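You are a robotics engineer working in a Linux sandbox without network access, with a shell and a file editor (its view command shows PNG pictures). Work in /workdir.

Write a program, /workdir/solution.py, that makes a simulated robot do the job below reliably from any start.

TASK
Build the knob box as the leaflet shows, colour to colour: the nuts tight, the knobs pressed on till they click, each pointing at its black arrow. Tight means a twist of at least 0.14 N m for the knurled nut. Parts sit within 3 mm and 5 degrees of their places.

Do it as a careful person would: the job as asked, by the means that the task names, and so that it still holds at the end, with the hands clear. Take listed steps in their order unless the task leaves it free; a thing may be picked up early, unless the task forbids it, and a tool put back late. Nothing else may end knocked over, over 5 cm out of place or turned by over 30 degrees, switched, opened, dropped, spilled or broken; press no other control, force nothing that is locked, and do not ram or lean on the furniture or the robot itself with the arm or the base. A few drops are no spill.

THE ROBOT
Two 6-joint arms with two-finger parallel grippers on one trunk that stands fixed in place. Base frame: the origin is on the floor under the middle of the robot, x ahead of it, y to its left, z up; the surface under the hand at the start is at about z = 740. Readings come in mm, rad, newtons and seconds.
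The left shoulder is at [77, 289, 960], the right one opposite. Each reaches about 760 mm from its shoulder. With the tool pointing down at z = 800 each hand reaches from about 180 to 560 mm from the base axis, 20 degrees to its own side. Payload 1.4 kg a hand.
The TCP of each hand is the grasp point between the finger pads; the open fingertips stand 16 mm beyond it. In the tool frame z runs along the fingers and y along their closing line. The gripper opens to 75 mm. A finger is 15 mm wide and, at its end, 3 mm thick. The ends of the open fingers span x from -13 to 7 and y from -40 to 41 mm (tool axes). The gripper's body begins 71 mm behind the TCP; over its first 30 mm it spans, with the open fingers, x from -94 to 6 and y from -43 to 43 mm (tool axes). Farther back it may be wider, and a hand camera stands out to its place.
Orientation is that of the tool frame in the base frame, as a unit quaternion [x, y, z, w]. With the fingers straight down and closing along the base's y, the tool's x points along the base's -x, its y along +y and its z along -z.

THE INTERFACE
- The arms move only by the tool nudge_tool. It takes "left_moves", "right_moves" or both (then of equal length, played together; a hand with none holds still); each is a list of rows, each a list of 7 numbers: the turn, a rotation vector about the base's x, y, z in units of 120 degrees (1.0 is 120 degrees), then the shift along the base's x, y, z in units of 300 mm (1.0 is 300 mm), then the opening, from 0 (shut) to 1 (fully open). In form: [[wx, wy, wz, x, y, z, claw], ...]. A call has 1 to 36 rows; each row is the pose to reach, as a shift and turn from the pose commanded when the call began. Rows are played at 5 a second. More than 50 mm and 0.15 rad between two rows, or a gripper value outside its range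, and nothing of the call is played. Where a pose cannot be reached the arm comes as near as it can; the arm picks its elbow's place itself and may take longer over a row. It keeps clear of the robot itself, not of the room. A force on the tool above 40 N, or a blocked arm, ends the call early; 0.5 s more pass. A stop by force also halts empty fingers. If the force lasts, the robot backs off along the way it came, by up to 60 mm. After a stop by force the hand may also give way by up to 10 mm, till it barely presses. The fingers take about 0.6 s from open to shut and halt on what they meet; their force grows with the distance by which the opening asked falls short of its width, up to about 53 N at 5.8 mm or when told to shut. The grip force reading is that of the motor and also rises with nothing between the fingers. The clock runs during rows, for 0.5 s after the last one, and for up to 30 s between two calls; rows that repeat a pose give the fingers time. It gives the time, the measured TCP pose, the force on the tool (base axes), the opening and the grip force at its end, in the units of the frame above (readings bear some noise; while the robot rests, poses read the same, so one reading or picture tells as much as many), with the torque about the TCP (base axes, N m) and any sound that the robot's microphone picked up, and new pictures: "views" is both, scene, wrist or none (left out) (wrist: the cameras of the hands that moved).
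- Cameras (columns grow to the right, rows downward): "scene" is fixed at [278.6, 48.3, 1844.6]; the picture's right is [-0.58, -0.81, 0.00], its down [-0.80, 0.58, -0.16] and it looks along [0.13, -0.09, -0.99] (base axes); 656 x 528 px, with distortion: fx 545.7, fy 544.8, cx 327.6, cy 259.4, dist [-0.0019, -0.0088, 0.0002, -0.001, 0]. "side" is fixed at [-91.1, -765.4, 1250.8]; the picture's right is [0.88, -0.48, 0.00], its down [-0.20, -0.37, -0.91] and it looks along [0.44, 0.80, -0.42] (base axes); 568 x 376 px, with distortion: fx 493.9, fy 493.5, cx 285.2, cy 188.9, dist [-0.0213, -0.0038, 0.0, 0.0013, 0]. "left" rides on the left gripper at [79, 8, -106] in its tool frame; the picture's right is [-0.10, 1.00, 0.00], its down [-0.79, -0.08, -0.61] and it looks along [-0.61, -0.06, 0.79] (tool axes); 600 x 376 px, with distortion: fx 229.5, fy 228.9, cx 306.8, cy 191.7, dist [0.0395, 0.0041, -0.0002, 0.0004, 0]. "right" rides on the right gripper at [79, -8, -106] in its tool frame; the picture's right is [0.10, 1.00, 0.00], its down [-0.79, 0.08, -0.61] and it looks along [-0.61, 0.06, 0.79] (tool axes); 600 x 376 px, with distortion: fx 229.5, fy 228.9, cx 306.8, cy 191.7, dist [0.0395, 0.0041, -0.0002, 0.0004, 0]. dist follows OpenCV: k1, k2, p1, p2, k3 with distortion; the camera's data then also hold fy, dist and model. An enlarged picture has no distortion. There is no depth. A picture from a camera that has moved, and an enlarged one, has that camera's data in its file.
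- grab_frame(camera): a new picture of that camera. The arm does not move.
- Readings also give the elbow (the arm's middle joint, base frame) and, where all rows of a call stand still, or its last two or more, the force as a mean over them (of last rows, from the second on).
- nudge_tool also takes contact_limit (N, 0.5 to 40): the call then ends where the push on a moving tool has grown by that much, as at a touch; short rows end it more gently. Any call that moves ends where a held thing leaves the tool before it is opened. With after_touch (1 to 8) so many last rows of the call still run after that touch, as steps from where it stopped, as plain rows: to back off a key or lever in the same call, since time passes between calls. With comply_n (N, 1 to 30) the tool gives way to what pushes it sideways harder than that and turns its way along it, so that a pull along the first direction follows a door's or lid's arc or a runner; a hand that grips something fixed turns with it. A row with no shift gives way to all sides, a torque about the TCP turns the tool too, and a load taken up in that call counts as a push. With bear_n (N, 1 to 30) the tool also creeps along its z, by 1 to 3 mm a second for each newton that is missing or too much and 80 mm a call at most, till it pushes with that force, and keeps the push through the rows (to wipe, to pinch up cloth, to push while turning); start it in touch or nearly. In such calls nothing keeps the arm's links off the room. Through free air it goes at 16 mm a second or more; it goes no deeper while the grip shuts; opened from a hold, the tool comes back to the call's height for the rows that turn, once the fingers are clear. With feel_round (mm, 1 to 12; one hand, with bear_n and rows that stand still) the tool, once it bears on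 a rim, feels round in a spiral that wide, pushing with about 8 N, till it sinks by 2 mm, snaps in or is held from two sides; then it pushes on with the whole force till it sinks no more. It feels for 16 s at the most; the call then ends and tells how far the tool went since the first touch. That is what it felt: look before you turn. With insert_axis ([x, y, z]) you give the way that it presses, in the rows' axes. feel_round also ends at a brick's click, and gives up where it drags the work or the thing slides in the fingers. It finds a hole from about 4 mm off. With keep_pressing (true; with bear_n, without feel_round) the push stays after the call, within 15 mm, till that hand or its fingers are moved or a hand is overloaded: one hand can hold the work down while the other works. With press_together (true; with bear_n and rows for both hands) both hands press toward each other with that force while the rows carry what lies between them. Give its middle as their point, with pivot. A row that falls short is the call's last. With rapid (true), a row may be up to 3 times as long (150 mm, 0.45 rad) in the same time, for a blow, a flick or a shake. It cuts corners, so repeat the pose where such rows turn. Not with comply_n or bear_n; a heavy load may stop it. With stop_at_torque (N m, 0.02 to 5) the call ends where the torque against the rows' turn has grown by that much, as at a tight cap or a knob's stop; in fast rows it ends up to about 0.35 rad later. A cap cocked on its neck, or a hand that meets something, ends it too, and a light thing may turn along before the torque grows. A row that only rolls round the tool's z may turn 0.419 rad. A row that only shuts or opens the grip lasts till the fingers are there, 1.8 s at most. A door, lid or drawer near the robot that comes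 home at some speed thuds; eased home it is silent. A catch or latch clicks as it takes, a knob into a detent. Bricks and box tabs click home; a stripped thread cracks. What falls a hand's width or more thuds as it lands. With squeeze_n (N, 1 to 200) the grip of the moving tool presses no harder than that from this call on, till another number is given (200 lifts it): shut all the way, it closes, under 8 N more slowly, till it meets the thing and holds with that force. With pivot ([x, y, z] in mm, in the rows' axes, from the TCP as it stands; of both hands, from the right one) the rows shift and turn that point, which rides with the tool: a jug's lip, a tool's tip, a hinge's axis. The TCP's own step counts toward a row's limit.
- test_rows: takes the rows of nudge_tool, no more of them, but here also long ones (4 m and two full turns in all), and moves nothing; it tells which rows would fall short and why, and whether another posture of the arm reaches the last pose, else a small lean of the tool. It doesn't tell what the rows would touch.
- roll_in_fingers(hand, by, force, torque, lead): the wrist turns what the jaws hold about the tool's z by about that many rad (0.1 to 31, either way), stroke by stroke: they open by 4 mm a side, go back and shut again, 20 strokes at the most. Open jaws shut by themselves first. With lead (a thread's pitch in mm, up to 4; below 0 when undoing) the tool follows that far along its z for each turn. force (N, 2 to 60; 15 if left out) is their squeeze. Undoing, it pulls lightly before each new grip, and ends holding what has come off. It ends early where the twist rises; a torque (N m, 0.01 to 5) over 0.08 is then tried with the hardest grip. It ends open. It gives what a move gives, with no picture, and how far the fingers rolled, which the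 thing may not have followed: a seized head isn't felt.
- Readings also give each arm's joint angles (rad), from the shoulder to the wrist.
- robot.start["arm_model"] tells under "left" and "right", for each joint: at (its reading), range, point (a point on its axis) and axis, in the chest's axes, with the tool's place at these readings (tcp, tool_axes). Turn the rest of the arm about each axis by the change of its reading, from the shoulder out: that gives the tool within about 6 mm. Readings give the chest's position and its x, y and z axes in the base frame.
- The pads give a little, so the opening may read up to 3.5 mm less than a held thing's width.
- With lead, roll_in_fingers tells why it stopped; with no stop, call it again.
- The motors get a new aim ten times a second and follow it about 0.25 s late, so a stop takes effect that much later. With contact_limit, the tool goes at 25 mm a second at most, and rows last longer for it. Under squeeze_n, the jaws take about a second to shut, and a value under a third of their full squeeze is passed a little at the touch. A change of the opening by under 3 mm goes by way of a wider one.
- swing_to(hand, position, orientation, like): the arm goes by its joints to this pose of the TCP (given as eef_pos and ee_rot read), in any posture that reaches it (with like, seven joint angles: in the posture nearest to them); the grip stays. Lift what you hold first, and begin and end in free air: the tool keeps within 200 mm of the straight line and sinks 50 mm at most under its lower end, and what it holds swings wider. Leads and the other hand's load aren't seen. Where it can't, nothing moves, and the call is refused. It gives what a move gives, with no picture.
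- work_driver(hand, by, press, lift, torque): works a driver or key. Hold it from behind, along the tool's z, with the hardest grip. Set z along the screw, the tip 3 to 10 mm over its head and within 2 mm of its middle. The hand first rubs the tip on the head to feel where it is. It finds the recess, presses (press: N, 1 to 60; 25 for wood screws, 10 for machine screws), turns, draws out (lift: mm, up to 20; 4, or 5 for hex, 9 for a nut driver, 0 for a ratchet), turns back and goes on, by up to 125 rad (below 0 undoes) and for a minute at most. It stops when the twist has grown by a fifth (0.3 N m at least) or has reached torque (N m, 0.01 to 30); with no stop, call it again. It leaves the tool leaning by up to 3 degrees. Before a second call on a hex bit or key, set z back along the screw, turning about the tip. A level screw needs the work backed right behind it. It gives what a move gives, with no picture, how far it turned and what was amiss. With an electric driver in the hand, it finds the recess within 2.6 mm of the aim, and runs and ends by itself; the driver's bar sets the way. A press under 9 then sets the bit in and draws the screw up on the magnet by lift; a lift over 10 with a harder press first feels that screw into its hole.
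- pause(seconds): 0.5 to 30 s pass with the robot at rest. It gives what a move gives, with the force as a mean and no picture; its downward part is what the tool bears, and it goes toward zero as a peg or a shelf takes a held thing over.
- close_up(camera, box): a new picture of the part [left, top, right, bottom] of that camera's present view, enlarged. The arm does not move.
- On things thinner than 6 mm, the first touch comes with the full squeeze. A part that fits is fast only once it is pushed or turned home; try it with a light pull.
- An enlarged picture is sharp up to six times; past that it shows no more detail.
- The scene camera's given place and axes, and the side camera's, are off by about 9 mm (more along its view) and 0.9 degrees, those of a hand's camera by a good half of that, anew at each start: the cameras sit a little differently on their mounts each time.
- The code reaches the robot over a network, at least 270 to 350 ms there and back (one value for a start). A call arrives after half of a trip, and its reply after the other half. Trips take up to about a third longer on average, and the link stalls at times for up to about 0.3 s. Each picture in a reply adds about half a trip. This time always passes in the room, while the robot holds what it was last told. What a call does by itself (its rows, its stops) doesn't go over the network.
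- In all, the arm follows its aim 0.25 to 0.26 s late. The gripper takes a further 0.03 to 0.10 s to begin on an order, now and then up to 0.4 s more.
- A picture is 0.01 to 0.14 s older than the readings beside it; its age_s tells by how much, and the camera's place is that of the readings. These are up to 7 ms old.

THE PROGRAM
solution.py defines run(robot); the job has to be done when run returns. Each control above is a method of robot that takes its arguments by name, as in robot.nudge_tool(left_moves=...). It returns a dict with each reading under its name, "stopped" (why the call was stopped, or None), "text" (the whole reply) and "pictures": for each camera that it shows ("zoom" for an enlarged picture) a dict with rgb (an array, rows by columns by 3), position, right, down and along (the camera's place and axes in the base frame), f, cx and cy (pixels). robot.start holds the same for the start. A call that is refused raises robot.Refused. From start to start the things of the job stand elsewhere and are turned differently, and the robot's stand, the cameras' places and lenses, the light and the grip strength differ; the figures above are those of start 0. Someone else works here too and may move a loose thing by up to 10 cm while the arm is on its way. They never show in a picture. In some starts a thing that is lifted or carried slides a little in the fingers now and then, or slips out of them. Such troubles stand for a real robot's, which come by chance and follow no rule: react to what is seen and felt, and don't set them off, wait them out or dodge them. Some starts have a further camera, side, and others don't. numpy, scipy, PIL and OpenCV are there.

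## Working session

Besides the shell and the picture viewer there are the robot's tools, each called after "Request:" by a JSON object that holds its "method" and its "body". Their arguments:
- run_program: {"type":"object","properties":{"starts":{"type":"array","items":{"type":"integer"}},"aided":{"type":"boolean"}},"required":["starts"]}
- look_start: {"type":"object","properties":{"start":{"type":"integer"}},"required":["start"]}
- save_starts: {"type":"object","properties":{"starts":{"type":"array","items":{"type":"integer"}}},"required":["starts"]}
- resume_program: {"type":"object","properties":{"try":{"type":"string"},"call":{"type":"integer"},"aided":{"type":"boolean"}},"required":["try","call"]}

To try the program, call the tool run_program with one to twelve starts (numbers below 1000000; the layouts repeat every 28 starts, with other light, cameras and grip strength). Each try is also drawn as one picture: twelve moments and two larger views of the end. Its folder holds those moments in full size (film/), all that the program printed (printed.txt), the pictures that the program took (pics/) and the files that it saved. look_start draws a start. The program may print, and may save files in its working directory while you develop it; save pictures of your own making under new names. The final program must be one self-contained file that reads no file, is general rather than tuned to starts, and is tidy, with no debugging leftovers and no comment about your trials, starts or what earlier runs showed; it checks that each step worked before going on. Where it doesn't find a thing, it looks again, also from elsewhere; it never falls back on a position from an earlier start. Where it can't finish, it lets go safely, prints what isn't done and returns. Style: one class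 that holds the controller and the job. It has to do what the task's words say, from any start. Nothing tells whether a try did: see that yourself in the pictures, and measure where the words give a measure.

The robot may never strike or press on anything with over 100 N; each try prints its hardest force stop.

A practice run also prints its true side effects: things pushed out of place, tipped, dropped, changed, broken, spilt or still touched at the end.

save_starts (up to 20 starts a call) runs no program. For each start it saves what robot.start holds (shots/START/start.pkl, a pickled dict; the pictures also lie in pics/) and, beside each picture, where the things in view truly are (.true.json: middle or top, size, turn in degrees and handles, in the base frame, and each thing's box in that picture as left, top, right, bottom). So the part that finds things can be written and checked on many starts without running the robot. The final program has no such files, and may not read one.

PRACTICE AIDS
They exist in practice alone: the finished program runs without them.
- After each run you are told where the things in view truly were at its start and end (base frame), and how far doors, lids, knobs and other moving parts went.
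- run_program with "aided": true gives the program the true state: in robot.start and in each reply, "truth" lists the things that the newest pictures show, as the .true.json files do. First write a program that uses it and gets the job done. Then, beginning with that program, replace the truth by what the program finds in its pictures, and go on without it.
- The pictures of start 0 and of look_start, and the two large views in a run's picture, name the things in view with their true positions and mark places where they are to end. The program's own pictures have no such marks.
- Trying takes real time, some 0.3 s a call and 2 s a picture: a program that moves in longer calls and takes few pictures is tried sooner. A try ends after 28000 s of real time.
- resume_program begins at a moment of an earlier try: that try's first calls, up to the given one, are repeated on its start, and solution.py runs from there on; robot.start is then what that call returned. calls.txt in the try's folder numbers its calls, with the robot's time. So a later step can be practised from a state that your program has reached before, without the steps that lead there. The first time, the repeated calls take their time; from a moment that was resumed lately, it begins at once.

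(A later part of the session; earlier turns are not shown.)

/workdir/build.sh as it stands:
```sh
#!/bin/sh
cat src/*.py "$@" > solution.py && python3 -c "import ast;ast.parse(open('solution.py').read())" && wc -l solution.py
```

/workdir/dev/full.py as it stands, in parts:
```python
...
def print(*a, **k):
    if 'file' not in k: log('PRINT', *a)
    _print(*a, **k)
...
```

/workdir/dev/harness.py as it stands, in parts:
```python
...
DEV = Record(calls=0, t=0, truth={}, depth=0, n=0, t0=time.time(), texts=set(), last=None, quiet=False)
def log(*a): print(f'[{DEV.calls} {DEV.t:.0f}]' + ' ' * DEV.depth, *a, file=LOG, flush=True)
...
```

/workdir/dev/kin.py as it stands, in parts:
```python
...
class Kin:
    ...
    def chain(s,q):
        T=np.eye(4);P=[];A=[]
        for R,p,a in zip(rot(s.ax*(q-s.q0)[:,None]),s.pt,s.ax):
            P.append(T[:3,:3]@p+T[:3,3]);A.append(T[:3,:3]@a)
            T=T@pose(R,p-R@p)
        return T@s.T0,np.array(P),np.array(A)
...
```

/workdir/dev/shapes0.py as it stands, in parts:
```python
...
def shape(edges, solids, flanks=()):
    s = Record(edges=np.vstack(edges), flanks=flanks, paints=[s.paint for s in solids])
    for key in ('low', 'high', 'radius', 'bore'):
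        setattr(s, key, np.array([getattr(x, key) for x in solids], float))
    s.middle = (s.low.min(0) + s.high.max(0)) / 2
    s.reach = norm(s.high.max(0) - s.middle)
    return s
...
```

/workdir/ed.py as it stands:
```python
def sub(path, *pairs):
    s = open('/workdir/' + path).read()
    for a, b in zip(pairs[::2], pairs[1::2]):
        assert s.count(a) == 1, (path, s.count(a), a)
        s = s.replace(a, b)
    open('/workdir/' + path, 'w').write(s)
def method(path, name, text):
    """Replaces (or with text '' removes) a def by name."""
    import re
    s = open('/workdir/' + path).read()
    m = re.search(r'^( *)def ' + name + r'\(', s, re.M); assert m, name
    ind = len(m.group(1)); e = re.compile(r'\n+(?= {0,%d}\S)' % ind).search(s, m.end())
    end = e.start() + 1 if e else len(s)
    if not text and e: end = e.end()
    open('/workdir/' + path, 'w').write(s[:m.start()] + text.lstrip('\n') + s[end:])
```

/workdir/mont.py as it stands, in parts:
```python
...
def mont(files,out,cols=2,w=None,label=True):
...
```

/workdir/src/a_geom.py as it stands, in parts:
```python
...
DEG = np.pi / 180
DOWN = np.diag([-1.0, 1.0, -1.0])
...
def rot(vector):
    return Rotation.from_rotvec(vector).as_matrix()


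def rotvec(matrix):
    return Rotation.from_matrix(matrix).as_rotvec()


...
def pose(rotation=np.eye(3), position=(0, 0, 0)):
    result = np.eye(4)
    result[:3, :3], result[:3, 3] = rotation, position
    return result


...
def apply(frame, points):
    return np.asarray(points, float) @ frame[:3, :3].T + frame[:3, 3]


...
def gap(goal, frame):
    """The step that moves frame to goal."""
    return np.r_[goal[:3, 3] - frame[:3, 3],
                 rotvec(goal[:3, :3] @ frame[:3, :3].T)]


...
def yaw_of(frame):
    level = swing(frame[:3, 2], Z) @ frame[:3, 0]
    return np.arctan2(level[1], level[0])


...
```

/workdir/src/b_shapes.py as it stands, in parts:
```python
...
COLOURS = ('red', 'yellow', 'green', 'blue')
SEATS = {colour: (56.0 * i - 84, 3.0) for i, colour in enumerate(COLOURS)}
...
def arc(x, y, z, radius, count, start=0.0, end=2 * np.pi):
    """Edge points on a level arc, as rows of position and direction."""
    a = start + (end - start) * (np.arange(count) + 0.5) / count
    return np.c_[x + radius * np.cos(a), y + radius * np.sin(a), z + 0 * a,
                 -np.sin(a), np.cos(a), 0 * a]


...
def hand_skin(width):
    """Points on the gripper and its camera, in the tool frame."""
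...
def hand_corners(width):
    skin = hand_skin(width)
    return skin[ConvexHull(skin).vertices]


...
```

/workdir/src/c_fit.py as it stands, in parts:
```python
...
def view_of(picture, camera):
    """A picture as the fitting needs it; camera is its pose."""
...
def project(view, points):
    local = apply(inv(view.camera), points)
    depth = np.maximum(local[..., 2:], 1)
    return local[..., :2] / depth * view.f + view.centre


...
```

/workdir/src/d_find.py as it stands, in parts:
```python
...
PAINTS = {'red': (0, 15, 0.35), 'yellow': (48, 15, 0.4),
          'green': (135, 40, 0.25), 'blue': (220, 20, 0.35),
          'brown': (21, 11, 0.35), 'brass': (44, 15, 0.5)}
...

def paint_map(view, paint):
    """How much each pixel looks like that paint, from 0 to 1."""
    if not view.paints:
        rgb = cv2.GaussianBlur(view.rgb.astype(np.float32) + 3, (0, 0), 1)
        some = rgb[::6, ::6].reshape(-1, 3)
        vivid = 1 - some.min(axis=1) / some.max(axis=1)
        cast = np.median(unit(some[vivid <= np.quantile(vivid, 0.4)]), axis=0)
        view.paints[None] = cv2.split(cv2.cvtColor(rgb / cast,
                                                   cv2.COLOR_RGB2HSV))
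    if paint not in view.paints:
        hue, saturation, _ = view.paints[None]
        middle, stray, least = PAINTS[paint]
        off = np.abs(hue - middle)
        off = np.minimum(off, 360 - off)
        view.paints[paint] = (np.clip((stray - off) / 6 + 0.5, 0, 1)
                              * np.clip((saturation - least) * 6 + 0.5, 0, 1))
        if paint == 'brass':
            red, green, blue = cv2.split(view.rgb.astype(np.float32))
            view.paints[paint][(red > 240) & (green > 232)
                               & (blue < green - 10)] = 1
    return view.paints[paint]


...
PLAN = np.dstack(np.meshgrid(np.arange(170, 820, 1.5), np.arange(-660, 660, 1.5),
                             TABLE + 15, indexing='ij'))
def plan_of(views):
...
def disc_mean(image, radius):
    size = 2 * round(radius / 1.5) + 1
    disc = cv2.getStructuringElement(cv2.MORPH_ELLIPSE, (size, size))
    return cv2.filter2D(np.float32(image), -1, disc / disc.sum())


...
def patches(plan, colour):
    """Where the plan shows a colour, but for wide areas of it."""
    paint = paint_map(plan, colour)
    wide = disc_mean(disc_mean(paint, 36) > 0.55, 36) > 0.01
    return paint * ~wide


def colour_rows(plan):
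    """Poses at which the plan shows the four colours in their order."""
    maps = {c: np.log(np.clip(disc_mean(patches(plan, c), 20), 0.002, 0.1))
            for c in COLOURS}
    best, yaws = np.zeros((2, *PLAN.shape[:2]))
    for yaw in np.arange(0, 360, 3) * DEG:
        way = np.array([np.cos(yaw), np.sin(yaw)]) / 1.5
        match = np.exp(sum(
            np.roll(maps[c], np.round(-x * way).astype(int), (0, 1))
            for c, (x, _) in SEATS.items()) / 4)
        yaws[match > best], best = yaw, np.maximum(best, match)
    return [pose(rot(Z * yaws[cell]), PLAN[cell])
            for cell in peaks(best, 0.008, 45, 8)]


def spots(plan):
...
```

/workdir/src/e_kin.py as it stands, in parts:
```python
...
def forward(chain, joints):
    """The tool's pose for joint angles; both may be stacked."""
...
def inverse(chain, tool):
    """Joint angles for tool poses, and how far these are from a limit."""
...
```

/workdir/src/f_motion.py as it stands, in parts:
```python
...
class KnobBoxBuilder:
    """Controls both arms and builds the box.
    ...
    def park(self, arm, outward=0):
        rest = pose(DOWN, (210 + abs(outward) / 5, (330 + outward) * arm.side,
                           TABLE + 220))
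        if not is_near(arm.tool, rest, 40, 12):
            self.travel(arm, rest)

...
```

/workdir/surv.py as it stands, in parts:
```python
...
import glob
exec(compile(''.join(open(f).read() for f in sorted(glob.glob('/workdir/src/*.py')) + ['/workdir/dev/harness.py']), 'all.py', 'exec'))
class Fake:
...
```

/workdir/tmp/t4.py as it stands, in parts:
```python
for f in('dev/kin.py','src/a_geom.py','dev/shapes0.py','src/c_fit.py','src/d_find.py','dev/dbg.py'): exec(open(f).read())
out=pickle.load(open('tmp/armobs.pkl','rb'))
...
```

```bash
cd /workdir; ./lg 023_start0 200 | awk '/STEP prepare_case/,0' | head -48; ./lg 023_start1 200 | head -20
```

```text
[122 240] STEP prepare_case 
[122 240] site_case 
[122 240] relocate blue pot
[122 240] pick blue pot 
[122 240] plan blue pot left lean 0 idx 242 final True [330. 220. 740.] yaw120.0 tilt0.0
[123 242] travel right [210. -330. 960.] miss [-0.5 0.4 -1.2 0.4 0.1 0.1]
[124 245] travel left [313. 101.8 817.3] miss [0.1 0.2 -0.1 -0.1 0.1 0.1]
[125 245] find 0125_145 blue pot s0.85 m1.03 n271 d [-1.6 -1.7 0.4 -2.7 3.9 0.3] [313.1 101.5 741.2] yaw109.0 tilt0.7 0.2s
[125 245] plan blue pot left lean 0 idx 242 final True [330. 220. 740.] yaw120.0 tilt0.0
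[126 248] lower [-0.1 -0.3 0.2] rot [-0. 0. -0.1]
[127 250] grip left (0,) 7.2 F [-0.2 -0.2 1.7]
[127 250] put_down left 
[128 254] travel left [328.4 220.8 795.1] miss [0.1 -1.2 0.5 -0.4 0.1 0.]
[129 254] find 0129_146 blue pot s0.78 m0.70 n143 d [-0.2 0.2 -0.7 -0.4 -0.4 -2.3] [329.7 221.6 763.9] yaw117.7 tilt0.5 0.2s
[129 254] find 0129_147 blue pot s0.78 m0.70 n143 d [-0.2 0.2 -0.7 -0.4 -0.4 -2.3] [329.7 221.6 763.8] yaw117.7 tilt0.5 0.3s
[132 258] lower [-2.2 0.7 2.5] (-1.9 1.2 z-0.3 F3) (-1.8 1.2 z-0.6 F5) rot [-0.1 -0.4 -0.3]
[134 261] grip left (25.2,) 25.2 F [-0.5 0.3 0.6]
[135 263] relocate case 
[135 263] pick case 
[135 263] plan case left lean 0 idx 66 final True [310. 0. 740.] yaw-90.0 tilt0.0
[137 271] travel left [253. -146.6 812.7] miss [1.6 0.4 -4.3 0.1 -0.4 -0.1]
[138 271] find 0138_148 case s0.83 m1.15 n994 d [-2.7 -2.7 2. 0.6 -0.3 -0.1] [250.1 -121.8 744.2] yaw90.4 tilt0.6 0.4s
[138 271] plan case left lean 0 idx 66 final True [310. 0. 740.] yaw-90.0 tilt0.0
[139 274] NOTE nudge_tool ["left hand out of reach, approached as far as the arm can: row 3 (row 3: the arm would meet the robot's body; short by 5.0 mm and 0.0 rad)"]
[140 275] NOTE nudge_tool ["left hand out of reach, approached as far as the arm can: row 1 (row 1: the arm would meet the robot's body; short by 8.0 mm and 0.0 rad)"]
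[141 276] NOTE nudge_tool ["left hand out of reach, approached as far as the arm can: row 1 (row 1: the arm would meet the robot's body; short by 8.0 mm and 0.0 rad)"]
[142 277] NOTE nudge_tool ["left hand out of reach, approached as far as the arm can: row 1 (row 1: the arm would meet the robot's body; short by 8.0 mm and 0.0 rad)"]
[142 277] lower [0.7 2. 42.4] (0.7 1.9 z42.5 F0) (0.7 1.8 z42.5 F0) (0.6 1.7 z42.5 F-1) rot [0.5 -0.4 -0.1]
[143 280] grip left (0,) 0.0 F [-0.1 1.3 0.2]
[143 280] ERR pick the fingers shut to 0.0 mm on the case
[143 280] PRINT Mishap: the fingers shut to 0.0 mm on the case
[143 280] withdraw 
[145 282] grip left (18.0,) 18.0 F [-0.6 1. -1.]
[146 284] NOTE nudge_tool ['left hand out of reach, approached as far as the arm can: row 3 (row 3: joint 4 at its end (1 is at the shoulder); short by 8.0 mm and 0.0 rad)']
[147 285] NOTE nudge_tool ['left hand out of reach, approached as far as the arm can: row 1 (row 1: joint 4 at its end (1 is at the shoulder); short by 31.0 mm and 0.035 rad)']
[148 287] travel left [210. 330. 960.] miss [-0.1 -3.8 -1. -1. 0.2 0.5]
[148 287] survey 
[169 314] travel left [246. 150. 960.] miss [0.9 -0.3 0.4 0.1 -0.1 0.2]
[170 316] travel right [246. -150. 960.] miss [0.4 -0.7 0.6 -0.5 -0.4 0.]
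[182 316] SURVEY case 253 -119 y90 t1; red pot 609 -5 y114 t0; yellow pot 442 313 y-178 t0; green pot 467 216 y-126 t0; blue pot 328 220 y121 t0; panel 536 72 y-89 t1; red nut 487 -254 y0 t2; yellow n
[182 316] site_case 
[182 316] relocate case 
[182 316] pick case 
[182 316] plan case left lean 0 idx 66 final True [310. 0. 740.] yaw-90.0 tilt0.0
[183 337] travel right [210. -330. 960.] miss [-1.1 1.5 -0.5 0.7 0.1 -0.1]
[184 344] travel left [253. -146.6 812.8] miss [1.9 0.5 -2.6 0.3 -0.4 0.1]
[185 344] find 0185_218 case s0.84 m1.15 n993 d [-2.9 -2.7 1.8 0.6 -0.3 -0.] [249.8 -121.8 744.] yaw90.5 tilt0.6 0.4s
[185 344] plan case left lean 0 idx 66 final True [310. 0. 740.] yaw-90.0 tilt0.0
[0 0] STEP find_board 
[0 0] survey 
[1 2] travel left [210. 330. 960.] miss [-1.6 0.3 -0.2 -0.3 0.5 0.1]
[2 5] travel right [210. -330. 960.] miss [1.2 -0.3 0.3 0.1 0.2 -0.2]
[15 25] travel left [246. 150. 960.] miss [0.1 0. 1.3 -0.2 0. -0.2]
[16 28] travel right [246. -150. 960.] miss [1.4 -1.4 -0.2 -0.5 -0.4 0.3]
[53 76] travel left [210. 330. 960.] miss [0.5 -0.1 -0.5 -0.2 0.1 0.5]
[54 79] travel right [210. -330. 960.] miss [0.2 1.5 -0.6 0.2 0.2 -0.1]
[78 79] SURVEY panel NONE
[78 79] PRINT Mishap: the panel is not found
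[78 79] withdraw 
[78 79] survey 
[91 127] travel left [246. 150. 960.] miss [-0.8 -0.1 1.8 -0.1 -0.3 0.2]
[92 130] travel right [246. -150. 960.] miss [3.3 -3.8 2.1 -0.2 -0.5 0.2]
[129 178] travel left [210. 330. 960.] miss [-0.4 0.5 -0.6 -0.2 0.2 0.3]
[130 180] travel right [210. -330. 960.] miss [0.4 -0.1 0.7 0.3 0.2 -0.2]
[154 180] SURVEY case 419 61 y84 t1; red pot NONE; yellow pot NONE; green pot NONE; blue pot NONE; panel NONE; red nut NONE; yellow nut NONE; green nut NONE; blue nut NONE; red knob NONE; yellow knob 
[154 180] survey 
[167 228] travel left [246. 150. 960.] miss [1.6 2. 1.4 -0.1 -0.1 0.4]
[168 230] travel right [246. -150. 960.] miss [2.7 1. 0.5 -0.1 -0.3 0.3]
```

```bash
cd /workdir && ls runs/023_start1/pics | head -30; cat mont.py; head -20 runs/023_start1/calls.txt | cut -c1-150
```

```text
000_left.json
000_left.png
000_right.json
000_right.png
000_scene.json
000_scene.png
000_side.json
000_side.png
004_zoom.json
004_zoom.png
005_zoom.json
005_zoom.png
006_zoom.json
006_zoom.png
007_zoom.json
007_zoom.png
008_zoom.json
008_zoom.png
009_zoom.json
009_zoom.png
011_zoom.json
011_zoom.png
012_zoom.json
012_zoom.png
013_zoom.json
013_zoom.png
015_zoom.json
015_zoom.png
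016_zoom.json
016_zoom.png
import sys
from PIL import Image, ImageDraw
def mont(files,out,cols=2,w=None,label=True):
    ims=[Image.open(f).convert('RGB') if isinstance(f,str) else Image.fromarray(f) for f in files]
    if w: ims=[i.resize((w,int(i.height*w/i.width)),Image.LANCZOS) for i in ims]
    W=max(i.width for i in ims);H=max(i.height for i in ims)
    rows=(len(ims)+cols-1)//cols
    o=Image.new('RGB',(W*cols,H*rows))
    for k,i in enumerate(ims):
        o.paste(i,(W*(k%cols),H*(k//cols)))
        if label and isinstance(files[k],str):
            ImageDraw.Draw(o).text((W*(k%cols)+2,H*(k//cols)+2),'/'.join(files[k].split('/')[-3:]).replace('pics/',''),fill=(255,0,255))
    o.save(out)
if __name__=='__main__':
    mont(sys.argv[4:],sys.argv[1],int(sys.argv[2]),int(sys.argv[3]) or None)
1 2.5 s nudge_tool
2 5.4 s nudge_tool
3 5.9 s close_up
4 6.5 s close_up
5 7.2 s close_up
6 7.8 s close_up
7 9.1 s close_up
8 10.7 s close_up
9 12.6 s close_up
10 14.5 s close_up
11 16.1 s close_up
12 18.1 s close_up
13 19.7 s close_up
14 21.4 s close_up
15 25.1 s nudge_tool
16 27.6 s nudge_tool
17 27.9 s close_up
18 28.5 s close_up
19 29.2 s close_up
20 29.8 s close_up
```

```bash
cd /workdir && cat > tmp/rows.py <<'EOF'
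import sys, glob, json
exec(''.join(open(f).read() for f in sorted(glob.glob('/workdir/src/*.py'))))
def load(f):
    d = json.load(open(f.replace('.png', '.json'))); d['rgb'] = cv2.imread(f)[..., ::-1].copy()
    return view_of(d, pose(rot(rotvec(np.array([d['right'], d['down'], d['along']]).T)), d['position']))
fs = sorted(glob.glob(f'/workdir/runs/{sys.argv[1]}/pics/*_zoom.png'))[:4]
plan = plan_of([load(f) for f in fs]); im = plan.rgb[..., ::-1].copy()
for i, r in enumerate(colour_rows(plan)):
    a, b = [(int((p[1] + 660) / 1.5), int((p[0] - 170) / 1.5)) for p in apply(r, [(-84, 0, 0), (84, 0, 0)])]
    cv2.arrowedLine(im, a, b, (255, 0, 255)); cv2.putText(im, str(i), a, 0, .5, (0, 0, 0))
m = np.zeros_like(im)
for c, col in zip(COLOURS, [(0, 0, 255), (0, 255, 255), (0, 255, 0), (255, 0, 0)]): m = np.maximum(m, (patches(plan, c)[..., None] * col).astype(np.uint8))
cv2.imwrite('/workdir/tmp/a.png', np.vstack([im, m]))
EOF
python3 tmp/rows.py 023_start1
```

```text
(no output)
```

View /workdir/tmp/a.png

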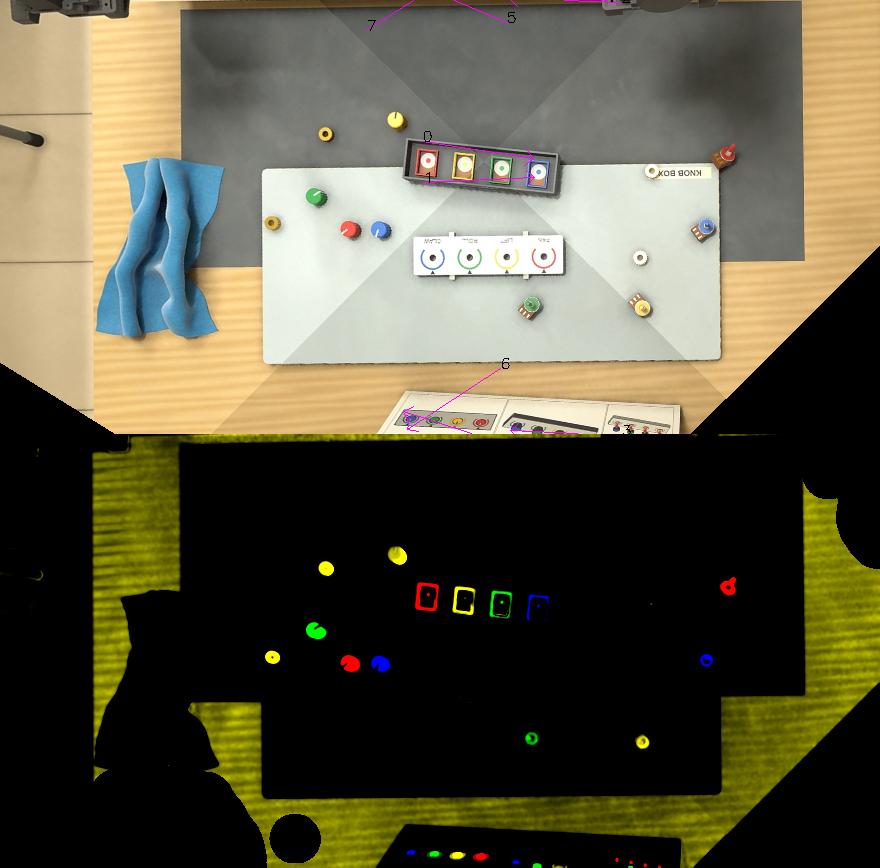

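```bash
cd /workdir && python3 - <<'EOF'
import sys; sys.path.insert(0, '/workdir')
from ed import *
method('src/d_find.py', 'patches', '''
def streaks(plan):
    """Per colour, where the plan shows thin lines of it, however pale."""
    ratio = (plan.rgb + 8.0) / (cv2.medianBlur(plan.rgb, 13) + 8.0)
    hue, saturation, _ = cv2.split(cv2.cvtColor(np.float32(ratio),
                                                cv2.COLOR_RGB2HSV))
    return {colour: hue_match(hue, colour) * np.clip(saturation * 8 - 0.6, 0, 1)
            for colour in COLOURS}
''')
method('src/d_find.py', 'colour_rows', '''
def colour_rows(plan):
    """Poses at which the plan shows the four colours in their order."""
    maps = {colour: np.log(np.clip(disc_mean(streak, 21) / 0.002, 1, 100))
            for colour, streak in streaks(plan).items()}
    best, yaws = np.zeros((2, *PLAN.shape[:2]))
    for yaw in np.arange(0, 360, 3) * DEG:
        way = np.array([np.sin(yaw), np.cos(yaw)]) / 1.5
        match = sum(cv2.warpAffine(maps[colour], np.c_[np.eye(2), -x * way],
                                   best.shape[::-1])
                    for colour, (x, _) in SEATS.items()) / 4
        yaws[match > best], best = yaw, np.maximum(best, match)
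    return [pose(rot(Z * yaws[cell]), PLAN[cell])
            for cell in peaks(best, 1.4, 65, 8)]
''')
sub('src/d_find.py', '''def paint_map(view, paint):''', '''def hue_match(hue, paint):
    middle, stray, _ = PAINTS[paint]
    off = np.abs(hue - middle)
    return np.clip((stray - np.minimum(off, 360 - off)) / 6 + 0.5, 0, 1)


def paint_map(view, paint):''', '''        middle, stray, least = PAINTS[paint]
        off = np.abs(hue - middle)
        off = np.minimum(off, 360 - off)
        view.paints[paint] = (np.clip((stray - off) / 6 + 0.5, 0, 1)
                              * np.clip((saturation - least) * 6 + 0.5, 0, 1))
''', '''        view.paints[paint] = hue_match(hue, paint) * np.clip(
            (saturation - PAINTS[paint][2]) * 6 + 0.5, 0, 1)
''')
EOF
cat > tmp/rows2.py <<'EOF'
import sys, glob, json, pickle
exec(''.join(open(f).read() for f in sorted(glob.glob('/workdir/src/*.py'))))
def load(f):
    d = json.load(open(f.replace('.png', '.json'))); d['rgb'] = cv2.imread(f)[..., ::-1].copy()
    return view_of(d, pose(rot(rotvec(np.array([d['right'], d['down'], d['along']]).T)), d['position']))
_p = peaks
def peaks(im, *a):
    c = _p(im, *a); print([round(float(im[k]), 1) for k in c], end=' '); return c
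for d in sorted(glob.glob('/workdir/runs/023*')):
    plan = plan_of([load(f) for f in sorted(glob.glob(d + '/pics/*_zoom.png'))[:4]])
    print(d[-7:], ['%.0f %.0f %.0f' % (*r[:2, 3], yaw_of(r) / DEG) for r in colour_rows(plan)][:4])
EOF
python3 tmp/rows2.py; ./lg 023_start2 220 | awk '/STEP mount blue pot/,0' | head -24;  ./lg 023_start4 250 | awk '/STEP mount blue pot/,0' | grep -v 'travel\|site_case\|survey\|SURVEY\|fit_in\|pick\|withdraw' | head -36
```

```text
[4.6, 4.6, 3.4, 3.4, 3.1, 3.0, 2.8, 2.8] _start0 ['246 -130 87', '550 56 -90', '260 -66 -90', '816 -50 -90']
[4.6, 4.5, 3.4, 3.4, 3.2, 3.2, 3.0, 2.9] _start1 ['402 62 84', '554 70 -90', '820 182 -90', '425 123 -96']
[4.6, 4.6, 3.0, 2.8, 2.7, 2.7, 2.6, 2.6] _start2 ['384 63 -165', '587 105 -90', '322 46 15', '504 -440 180']
[4.6, 4.6, 3.4, 3.4, 3.0, 2.9, 2.9, 2.8] _start4 ['436 158 -96', '544 158 -90', '814 231 93', '452 94 84']
[4.6, 4.6, 3.6, 3.6, 3.4, 3.2, 3.2, 3.0] _start5 ['346 -80 180', '533 -33 -90', '790 -272 -99', '796 -78 -87']
[4.6, 4.6, 3.4, 3.4, 3.3, 3.2, 3.0, 2.9] _start7 ['592 26 -93', '521 50 -90', '614 -36 84', '758 112 93']
[185 352] STEP mount blue pot
[185 352] site_case 
[185 352] fit_in blue pot
[185 352] pick blue pot 
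[185 352] plan blue pot left lean 34 idx 268 final False [330. 240. 740.] yaw60.0 tilt0.0
[186 356] travel left [647.1 214.5 826.4] miss [0.1 -2.7 -0.9 -0.4 -0.1 -0.1]
[187 356] find 0187_117 blue pot s0.87 m1.05 n255 d [2.9 2.1 -0.1 0.4 -0.5 0.3] [655.8 216.4 749.] yaw118.0 tilt0.9 0.3s
[187 356] plan blue pot left lean 34 idx 268 final False [330. 240. 740.] yaw60.0 tilt0.0
[189 360] lower [-0.4 2.5 2.3] (-0.6 1.4 z-1.9 F0) rot [0.1 -0.2 -0.1]
[190 362] grip left (0,) 0.0 F [-1.2 0.3 0.7]
[190 362] ERR pick the fingers shut to 0.0 mm on the blue pot
[190 362] PRINT Mishap: the fingers shut to 0.0 mm on the blue pot
[190 362] withdraw 
[192 365] grip left (18.0,) 18.0 F [-0. 0.2 0.1]
[194 370] travel left [210. 330. 960.] miss [0.7 0.6 -1.3 -0. 0.2 0.]
[194 370] survey 
[222 370] SURVEY case 304 -7 y-89 t1; blue pot 674 217 y98 t0; panel 596 116 y-90 t1; red nut 451 -153 y-93 t90; yellow nut 474 396 y-0 t1; green nut 557 -163 y-0 t2; blue nut 539 337 y0 t1; red knob 578 -106 y-76 t1; ye
[222 370] site_case 
[222 370] fit_in blue pot
[222 370] pick blue pot 
[222 370] plan blue pot left lean 34 idx 279 final False [350. 220. 740.] yaw60.0 tilt0.0
[223 397] travel left [668.2 218.2 826.4] miss [1.1 1.4 -0.6 0.4 -0.3 0.2]
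[224 397] find 0224_169 blue pot s0.84 m0.95 n263 d [1.5 -0.7 -0.2 0.4 -1. 0.1] [675.2 216.2 748.8] yaw98.2 tilt1.0 0.3s
[224 397] plan blue pot left lean 34 idx 279 final False [350. 220. 740.] yaw60.0 tilt0.0
[218 424] STEP mount blue pot
[218 424] plan blue pot left lean 27 idx 113 final True [309.6 -78.7 749.6] yaw-89.2 tilt0.0
[221 430] find 0221_126 blue pot s0.88 m1.15 n276 d [1.9 8.1 -3. -0.1 -0.3 1.1] [614. 266.7 746.2] yaw-133.0 tilt0.3 0.4s
[221 430] plan blue pot left lean 27 idx 113 final True [309.6 -78.7 749.6] yaw-89.2 tilt0.0
[222 434] lower [-1.8 -0.9 -1.6] rot [0. -0.3 -0.4]
[223 436] grip left (0,) 22.4 F [0.9 -0.2 0.8]
[223 436] PRINT Mishap: the fingers shut to 22.4 mm on the blue pot
[225 438] grip left (40.4,) 40.5 F [-3.6 0.1 -0.1]
[250 444] plan blue pot left lean 27 idx 113 final True [311.6 -78. 749.2] yaw-89.1 tilt1.0
[252 472] find 0252_171 blue pot s0.88 m1.14 n275 d [2.3 -1.5 -2.7 -0.2 -0.7 0.2] [613.9 266.1 746.5] yaw-132.9 tilt0.1 0.3s
[252 472] plan blue pot left lean 27 idx 113 final True [311.6 -78. 749.2] yaw-89.1 tilt1.0
[254 476] lower [0.5 -0.2 2.1] (-1.1 -0.4 z-2.7 F1) rot [-0. -0.1 -0.1]
[255 478] grip left (0,) 22.5 F [-1.7 0. 0.9]
[255 478] PRINT Mishap: the fingers shut to 22.5 mm on the blue pot
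[257 480] grip left (40.5,) 40.5 F [1.9 0.3 0.3]
[284 486] plan blue pot left lean 27 idx 113 final True [311.7 -78.1 749.1] yaw-89.1 tilt0.8
[286 518] find 0286_220 blue pot s0.88 m1.14 n275 d [1.7 -1.5 -2.8 -0.3 -0.5 0.2] [613.4 265.8 746.4] yaw-133.4 tilt0.2 0.3s
[286 518] plan blue pot left lean 27 idx 113 final True [311.7 -78.1 749.1] yaw-89.1 tilt0.8
[287 521] lower [0.8 -0.5 1.3] rot [-0.1 0. -0.3]
[288 523] grip left (0,) 7.3 F [-0.8 0.2 1.1]
[290 528] find 0290_221 blue pot s0.85 m0.84 n195 d [-0.7 0.1 0.7 -0.4 -1.1 -0.1] [310.4 -78.4 777.8] yaw-89.0 tilt0.6 0.2s
[291 528] find 0291_222 case s0.75 m0.86 n902 d [-0.8 -2.4 -0.8 -0.8 -0.1 -0.1] [306.5 3.6 740.7] yaw-89.2 tilt0.3 0.5s
[293 532] NOTE nudge_tool ["left hand out of reach, approached as far as the arm can: row 1 (row 1: the arm would meet the robot's body; short by 3.0 mm and 0.0 rad)"]
[294 533] NOTE nudge_tool ["left hand out of reach, approached as far as the arm can: row 1 (row 1: the arm would meet the robot's body; short by 4.0 mm and 0.0 rad)"]
[295 534] NOTE nudge_tool ["left hand out of reach, approached as far as the arm can: row 1 (row 1: the arm would meet the robot's body; short by 4.0 mm and 0.0 rad)"]
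[296 536] NOTE nudge_tool ["left hand out of reach, approached as far as the arm can: row 1 (row 1: the arm would meet the robot's body; short by 4.0 mm and 0.0 rad)"]
[297 537] NOTE nudge_tool ["left hand out of reach, approached as far as the arm can: row 1 (row 1: the arm would meet the robot's body; short by 4.0 mm and 0.0 rad)"]
[298 538] NOTE nudge_tool ["left hand out of reach, approached as far as the arm can: row 1 (row 1: the arm would meet the robot's body; short by 4.0 mm and 0.0 rad)"]
[298 538] lower [-0.6 1.9 28.3] (-1.0 2.0 z21.3 F1) (-0.9 2.2 z20.4 F-0) (-0.9 2.3 z20.4 F0) (-1.1 2.1 z20.4 F-0) (-1.5 1.8 z20.4 F1) (-2.0 1.5 z20.3 F1) (-2.2 1.4 z20.3 F1) rot [-0.5 0.5 -0.1]
[298 538] wiggle left 5
[308 555] NOTE nudge_tool ["left hand out of reach, approached as far as the arm can: row 1 (row 1: the arm would meet the robot's body; short by 4.0 mm and 0.0 rad)"]
[309 556] NOTE nudge_tool ["left hand out of reach, approached as far as the arm can: row 1 (row 1: the arm would meet the robot's body; short by 3.0 mm and 0.0 rad)"]
[310 557] NOTE nudge_tool ["left hand out of reach, approached as far as the arm can: row 1 (row 1: the arm would meet the robot's body; short by 5.0 mm and 0.0 rad)"]
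[310 557] lower [-15.1 24.5 42.] (-11.1 21.6 z35.8 F0) (-8.2 17.6 z32.8 F-1) (-4.2 13.8 z29.7 F0) (-3.5 12.9 z19.5 F0) (-0.9 8.8 z17.3 F-1) (1.6 3.9 z15.3 F-0) (0.7 2.1 z12.9 F-1) (1.0 2.3 z12.7 F1) (1.7 2.8 z12.7 F-0) (2.8 3.4 z12.7 F0) rot [-0.2 -0
[310 557] wiggle left 8
[321 575] NOTE nudge_tool ["left hand out of reach, approached as far as the arm can: row 1 (row 1: the arm would meet the robot's body; short by 5.0 mm and 0.0 rad)"]
```

```bash
cd /workdir && ./lg 023_start7 250 | grep -B4 'ERR' | grep -v 'travel\|plan\|^--' | cut -c1-200; cat > dev/y1.py <<'EOF'
def run(robot):
    b = DEV.b = KnobBoxBuilder(robot); rng = np.random.default_rng(1); out = []
    for arm in b.arms: b.park(arm)
    for arm in b.arms:
        origin = forward(arm.nominal, arm.aim)
        while sum(o[0] == arm.name for o in out) < (700 if arm.side > 0 else 300):
            p = rng.uniform((170, -220, 745), (380, 150, 900)); p[2] = 745 + (p[2] - 745) ** 2 / 155; p[1] *= arm.side
            w = p - arm.chain.foot; lean = rng.uniform(-10, 50) * DEG * (rng.random() > .25)
            T = pose(rot(Z * (np.arctan2(w[1], w[0]) + rng.uniform(-110, 110) * DEG)) @ DOWN @ rot(-Y * lean), p)
            q, m = inverse(arm.nominal, T)
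            if m < .05: continue
            qs = np.linspace(arm.aim, q, 4)[1:]
            s = np.array([gap(t, origin) for t in forward(arm.nominal, qs)])
            r = robot.test_rows(**{arm.name + '_moves': np.c_[s[:, 3:] / (120 * DEG), s[:, :3] / 300, np.full(len(s), .5)].tolist()})
            out.append((arm.name, T, q, r['text']))
    pickle.dump((out, [a.nominal for a in b.arms], robot.start['arm_model']), open('body.pkl', 'wb'))
EOF
./build.sh dev/harness.py dev/y1.py
```

```text
[181 289] find 0181_193 green knob s0.20 m0.08 n141 d [-2.2 25.1 17.8 -5.1 -2.2 -0.4] [271.9 -44.4 757.9] yaw-31.2 tilt5.9 0.1s
[181 289] find 0181_194 green knob s0.26 m0.47 n143 d [22.9 39.8 2.1 -5.1 -21.2 -1.8] [297. -29.7 742.2] yaw-32.6 tilt22.7 0.1s
[181 289] find 0181_195 green knob s0.20 m0.15 n86 d [8.2 15.6 26.9 35. -67.8 -110.] [282.2 -50.2 767.9] yaw-125.3 tilt88.3 0.1s
[181 289] ERR pick the green knob is not where it was
[291 434] lower [0.7 0.6 1.4] rot [-0.2 0. 0.2]
[292 436] grip left (0,) 30.0 F [-0.9 0.2 0.8]
[292 436] put_down left 
[293 438] NOTE nudge_tool ['stopped in row 9 (left hand): the held thing left the tool; the commanded pose is now the measured one']
[421 605] NOTE nudge_tool ['stops so far: 1']
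[422 606] NOTE swing_to ['stops so far: 1']
[423 606] find 0423_463 case s0.44 m0.36 n1024 d [42.9 -19.3 -3.3 -0.8 -0.3 1.5] [352.9 -44.3 736.7] yaw-88.5 tilt0.8 0.6s
[423 606] ERR calibrate the case is not where it was
[639 943] NOTE nudge_tool ['stops so far: 1']
[639 943] lower [-0.3 -0.5 2.4] (-1.7 -0.2 z-3.3 F2) rot [-0.1 -0.3 0.4]
[640 944] NOTE nudge_tool ['stops so far: 1']
[640 944] grip left (0,) 22.4 F [-0.5 0.5 1.]
[640 944] ERR pick the fingers shut to 22.4 mm on the blue pot
[671 990] NOTE nudge_tool ['stops so far: 1']
[671 990] lower [0.4 1.3 2.3] (-0.6 2.8 z-2.6 F1) rot [-0.1 -0.2 -0.2]
[672 991] NOTE nudge_tool ['stops so far: 1']
[672 991] grip left (0,) 22.4 F [0.5 -0.3 0.6]
[672 991] ERR pick the fingers shut to 22.4 mm on the blue pot
[703 1035] NOTE nudge_tool ['stops so far: 1']
[703 1035] lower [1.6 -1.1 3.3] (-0.8 -0.4 z-3.8 F1) rot [-0.2 -0.2 0.]
[704 1036] NOTE nudge_tool ['stops so far: 1']
[704 1036] grip left (0,) 22.4 F [-4.2 0.3 1.1]
[704 1036] ERR pick the fingers shut to 22.4 mm on the blue pot
[736 1082] NOTE nudge_tool ['stops so far: 1']
[736 1082] lower [-2. 0.5 1.9] (-1.8 0.1 z-3.7 F1) rot [-0.1 -0.3 0.1]
[737 1083] NOTE nudge_tool ['stops so far: 1']
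[737 1083] grip left (0,) 22.4 F [-3.5 0.6 0.8]
[737 1083] ERR pick the fingers shut to 22.4 mm on the blue pot
[768 1128] NOTE nudge_tool ['stops so far: 1']
[768 1128] lower [0.9 -1. 3.3] (-0.8 -0.2 z-2.6 F-0) rot [-0. 0. -0.1]
[769 1129] NOTE nudge_tool ['stops so far: 1']
[769 1129] grip left (0,) 22.4 F [-0.4 -0.3 0.9]
[769 1129] ERR pick the fingers shut to 22.4 mm on the blue pot
1988 solution.py
```

Request:
{"method": "run_program", "body": {"starts": [3], "aided": true}}

```text
start 3: the program ran to its end; ended at 366 s after 1002 calls; force stops 0; side effects: none; picture: runs/024_start3/film.png
truly, at the start (base frame, mm): knob box case middle [342.0, -25.0, 752.0], turned -90.0 degrees; red potentiometer middle [642.0, 73.0, 769.0], turned -60.0 degrees; yellow potentiometer middle [593.0, 223.0, 769.0], turned -163.0 degrees; green potentiometer middle [391.0, 209.0, 765.0], turned 110.0 degrees; blue potentiometer middle [602.0, 280.0, 769.0], turned 44.0 degrees; front panel middle [543.0, -35.0, 758.0], turned -90.0 degrees; knurled nut middle [450.0, 208.0, 753.0], turned 33.0 degrees; red knob middle [524.0, -288.0, 758.0], turned -121.0 degrees; knurled nut middle [526.0, 294.0, 753.0], turned 37.0 degrees; yellow knob middle [313.0, -181.0, 749.0], turned -134.0 degrees; knurled nut middle [466.0, -325.0, 753.0], turned 87.0 degrees; green knob middle [394.0, -214.0, 753.0], turned 95.0 degrees; knurled nut middle [519.0, -352.0, 753.0], turned 59.0 degrees; blue knob middle [503.0, -197.0, 758.0], turned -110.0 degrees; knob project board middle [555.0, -35.0, 748.0], turned -90.0 degrees
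truly, at the end (base frame, mm): knob box case middle [342.0, -25.0, 752.0], turned -90.0 degrees; red potentiometer middle [642.0, 73.0, 769.0], turned -60.0 degrees; yellow potentiometer middle [593.0, 223.0, 769.0], turned -163.0 degrees; green potentiometer middle [391.0, 209.0, 765.0], turned 110.0 degrees; blue potentiometer middle [602.0, 280.0, 769.0], turned 44.0 degrees; front panel middle [543.0, -35.0, 758.0], turned -90.0 degrees; knurled nut middle [450.0, 208.0, 753.0], turned 33.0 degrees; red knob middle [524.0, -288.0, 758.0], turned -121.0 degrees; knurled nut middle [526.0, 294.0, 753.0], turned 37.0 degrees; yellow knob middle [313.0, -181.0, 749.0], turned -134.0 degrees; knurled nut middle [466.0, -325.0, 753.0], turned 87.0 degrees; green knob middle [394.0, -214.0, 753.0], turned 95.0 degrees; knurled nut middle [519.0, -352.0, 753.0], turned 59.0 degrees; blue knob middle [503.0, -197.0, 758.0], turned -110.0 degrees; blue wiping cloth middle [525.0, -538.0, 754.0], its own corners [[651.0, -649.0, 741.0], [653.0, -458.0, 741.0], [401.0, -447.0, 741.0], [395.0, -606.0, 741.0]], 45% lying open
```

View /workdir/start0/pics/000_side.png

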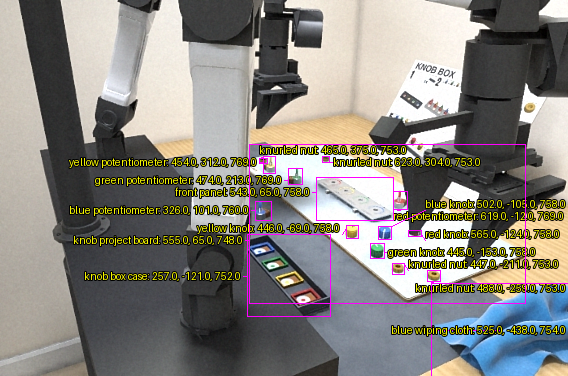

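```bash
cd /workdir && cat > tmp/body.py <<'EOF'
import sys, glob, json, pickle, re
exec(''.join(open(f).read() for f in sorted(glob.glob('/workdir/src/*.py'))))
np.set_printoptions(precision=2, suppress=True, linewidth=200)
out, chains, model = pickle.load(open('/workdir/runs/024_start3/body.pkl', 'rb'))
print(model['left']['point'], chains[0].wrist)
bad = np.array([bool(re.search(r"row 3[^;]*body", o[3])) or ('body' in o[3] and 'row 3' in o[3]) for o in out])
print(bad.sum(), sum('body' in o[3] for o in out)); print([o[3][:300] for o in out if 'body' in o[3]][:3], out[0][3][:200])
T = np.array([o[1] for o in out]); Q = np.array([o[2] for o in out])
c = hand_skin(40); P = T[:, :3, :3] @ c.T + T[:, :3, 3:]
W = T[:, :3, :3] @ chains[0].wrist + T[:, :3, 3]
xm = P[:, 0].min(1); zm = P[np.arange(len(P)), 2, P[:, 0].argmin(1)]
for lo in range(40, 260, 10):
    s = (xm >= lo) & (xm < lo + 10); w = (W[:, 0] >= lo) & (W[:, 0] < lo + 10); print(lo, 'skin', bad[s].sum(), s.sum(), 'wrist', bad[w].sum(), w.sum())
pickle.dump((T, Q, bad, [o[0] for o in out]), open('/workdir/tmp/body2.pkl', 'wb'))
EOF
python3 tmp/body.py
```

```text
[[60.0, 300.0, -40.9], [77.4, 309.9, 0.0], [77.4, 309.9, 0.0], [100.7, 323.2, 262.6], [319.4, 447.8, 245.8], [353.4, 467.2, 171.6], [318.7, 448.0, 136.5]] [ -44.04   -0.03 -166.27]
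306 309
["left hand would fall short: row 3 (row 3: the arm would meet the robot's body; short by 71.0 mm and 0.262 rad; no clear posture reaches the last pose from here)", "left hand would fall short: row 3 (row 3: the arm would meet the robot's body; short by 53.0 mm and 0.07 rad; no clear posture reaches the last pose from here)", "left hand would fall short: row 3 (row 3: the arm would meet the robot's body; short by 8.0 mm and 0.035 rad; no clear posture reaches the last pose from here; it does with the tool turned by [-0.087, 0.244, -0.052] rad about the base axes)"] every row is in reach
40 skin 4 6 wrist 0 0
50 skin 8 11 wrist 0 0
60 skin 11 14 wrist 0 0
70 skin 19 22 wrist 0 0
80 skin 24 34 wrist 0 1
90 skin 33 41 wrist 1 1
100 skin 29 45 wrist 0 3
110 skin 24 37 wrist 1 2
120 skin 21 33 wrist 3 5
130 skin 43 69 wrist 8 13
140 skin 33 53 wrist 10 11
150 skin 27 58 wrist 16 20
160 skin 14 41 wrist 19 21
170 skin 8 46 wrist 28 32
180 skin 2 58 wrist 38 44
190 skin 0 40 wrist 22 30
200 skin 0 45 wrist 31 39
210 skin 0 43 wrist 27 40
220 skin 0 39 wrist 28 48
230 skin 0 37 wrist 27 55
240 skin 0 37 wrist 26 52
250 skin 0 33 wrist 5 50
```

```bash
cd /workdir && cat > tmp/body3.py <<'EOF'
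import sys, glob, json, pickle, re
exec(''.join(open(f).read() for f in sorted(glob.glob('/workdir/src/*.py'))))
np.set_printoptions(precision=1, suppress=True, linewidth=200)
T, Q, bad, names = pickle.load(open('/workdir/tmp/body2.pkl', 'rb'))
from scipy.optimize import differential_evolution
def dist(p, x0, z0):
    P = T[:, :3, :3] @ p.T + T[:, :3, 3:]
    dx, dz = P[:, 0] - x0, P[:, 2] - z0
    return (np.hypot(np.maximum(dx, 0), np.maximum(dz, 0)) + np.minimum(np.maximum(dx, dz), 0))
def f(v): return np.minimum(dist(np.array([[v[2], 0, v[3]]]), v[0], v[1]).min(1) - v[4], dist(hand_corners(40), v[0], v[1]).min(1) - v[5])
def loss(v): return np.logaddexp(0, np.where(bad, 1, -1) * f(v) / 3).sum()
r = differential_evolution(loss, [(60, 220), (780, 960), (-100, 120), (-220, 0), (0, 90), (-10, 60)], seed=0, maxiter=150, tol=1e-4)
d = f(r.x); print(r.x, r.fun, ((d < 0) != bad).sum(), np.sort(d[bad])[-8:], np.sort(d[~bad])[:8])
g = lambda v: dist(hand_corners(40), v[0], v[1]).min(1) - v[2]
r = differential_evolution(lambda v: np.logaddexp(0, np.where(bad, 1, -1) * g(v) / 3).sum(), [(60, 220), (780, 960), (0, 90)], seed=0)
d = g(r.x); print(r.x, r.fun, ((d < 0) != bad).sum(), np.sort(d[bad])[-8:], np.sort(d[~bad])[:8])
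EOF
python3 tmp/body3.py
```

```text
[179.6 861.7 -49.5 -89.7  54.3 -10. ] 173.16830300147456 39 [ 2.5  3.5  3.6  5.   8.5  9.5 10.  20. ] [-80.6 -75.9 -35.3 -30.  -25.  -19.8 -13.1  -8.9]
[173.4 854.3   0. ] 227.7192260857508 58 [12.9 12.9 13.  15.4 15.6 16.3 16.6 22.1] [-84.4 -59.7 -37.9 -28.7 -22.3 -16.9 -16.8 -12.4]
```

```bash
cd /workdir && cat >> tmp/body3.py <<'EOF'
def f(v): return np.minimum(dist(np.array([[v[2], 0, v[3]]]), v[0], v[1]).min(1) - v[4], dist(np.array([[v[5], 0, v[6]]]), v[0], v[1]).min(1) - v[7])
r = differential_evolution(loss, [(60, 220), (780, 960), (-100, 120), (-220, 0), (0, 110), (-100, 120), (-220, 20), (0, 110)], seed=0, maxiter=400, tol=1e-4)
d = f(r.x); print(r.x, r.fun, ((d < 0) != bad).sum(), np.sort(d[bad])[-8:], np.sort(d[~bad])[:8])
P = T[:, :3, :3] @ hand_skin(40).T + T[:, :3, 3:]
for i in np.flatnonzero(~bad & (((P[:, 0] < 150) & (P[:, 2] < 860)).any(1)))[:8]:
    k = P[i, 0].argmin(); print(names[i], T[i, :3, 3], P[i, :, k], hand_skin(40)[k])
EOF
sed -i 's/^r = differential_evolution(loss, \[(60, 220), (780, 960), (-100, 120), (-220, 0), (0, 90).*$//; 0,/^d = f(r.x).*$/s///' tmp/body3.py; python3 tmp/body3.py
```

```text
[173.4 854.3   0. ] 227.7192260857508 58 [12.9 12.9 13.  15.4 15.6 16.3 16.6 22.1] [-84.4 -59.7 -37.9 -28.7 -22.3 -16.9 -16.8 -12.4]
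[ 154.3  835.4  -38.3  -49.1   78.    88.2 -109.7   27.7] 221.6146776961778 42 [ 5.6  6.1  7.6  8.1 12.3 16.4 23.2 31.5] [-88.2 -85.5 -46.9 -40.9 -36.5 -28.  -22.3 -15.8]
left [185.8 136.3 790.2] [ 40.  190.8 824.2] [ 104.  -20. -119.]
left [228.2 -16.4 793.2] [116.7  68.  869.6] [ 104.  -20. -119.]
left [ 183.7 -200.7  751.9] [  84.3 -234.3  809.1] [-94.  43. -60.]
left [216.    1.8 788.5] [ 80.7   6.  872.6] [ 104.   20. -119.]
left [260.8 108.2 853.2] [101.7 108.9 861.1] [ 104.   20. -119.]
left [232.5 -76.7 749.4] [138.4 -82.3 877.8] [ 104.   20. -119.]
left [174.3 -49.8 817.4] [ 80.1 -92.4 877.4] [-94.  43. -60.]
left [206.2 -12.  802. ] [ 63.4  -0.7 871.7] [ 104.   20. -119.]
```

```bash
cd /workdir && cat > tmp/body4.py <<'EOF'
import sys, glob, json, pickle, re
exec(''.join(open(f).read() for f in sorted(glob.glob('/workdir/src/*.py'))))
np.set_printoptions(precision=1, suppress=True, linewidth=200)
def load(f):
    d = json.load(open(f.replace('.png', '.json'))); d['rgb'] = cv2.imread(f)[..., ::-1].copy()
    return view_of(d, pose(rot(rotvec(np.array([d['right'], d['down'], d['along']]).T)), d['position']))
ims = []
for f in ('runs/023_start0/pics/000_side.png', 'runs/023_start0/pics/000_scene.png'):
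    v = load(f); im = cv2.resize(v.rgb[..., ::-1], None, fx=1.3, fy=1.3); im = (255 * (im / 255) ** .6).astype(np.uint8)
    for (x, z), col in (((160, 860), (0, 0, 255)), ((160, 740), (0, 255, 0))):
        for p in project(v, np.array([(x, y, z) for y in range(-420, 421, 20)])) * 1.3: cv2.circle(im, (int(p[0]), int(p[1])), 1, col, -1)
    ims.append(im)
import mont; mont.mont([i[..., ::-1] for i in ims], 'tmp/a.png', 2)
EOF
PYTHONPATH=. python3 tmp/body4.py
```

```text
Traceback (most recent call last):
  File "/workdir/tmp/body4.py", line 2, in <module>
    exec(''.join(open(f).read() for f in sorted(glob.glob('/workdir/src/*.py'))))
    ~~~~^^^^^^^^^^^^^^^^^^^^^^^^^^^^^^^^^^^^^^^^^^^^^^^^^^^^^^^^^^^^^^^^^^^^^^^^^
  File "<string>", line 11, in <module>
ModuleNotFoundError: No module named 'cv2'
```

```bash
cd /workdir && PYTHONPATH=$PYTHONPATH:. python3 tmp/body4.py && echo ok
```

```text
ok
```

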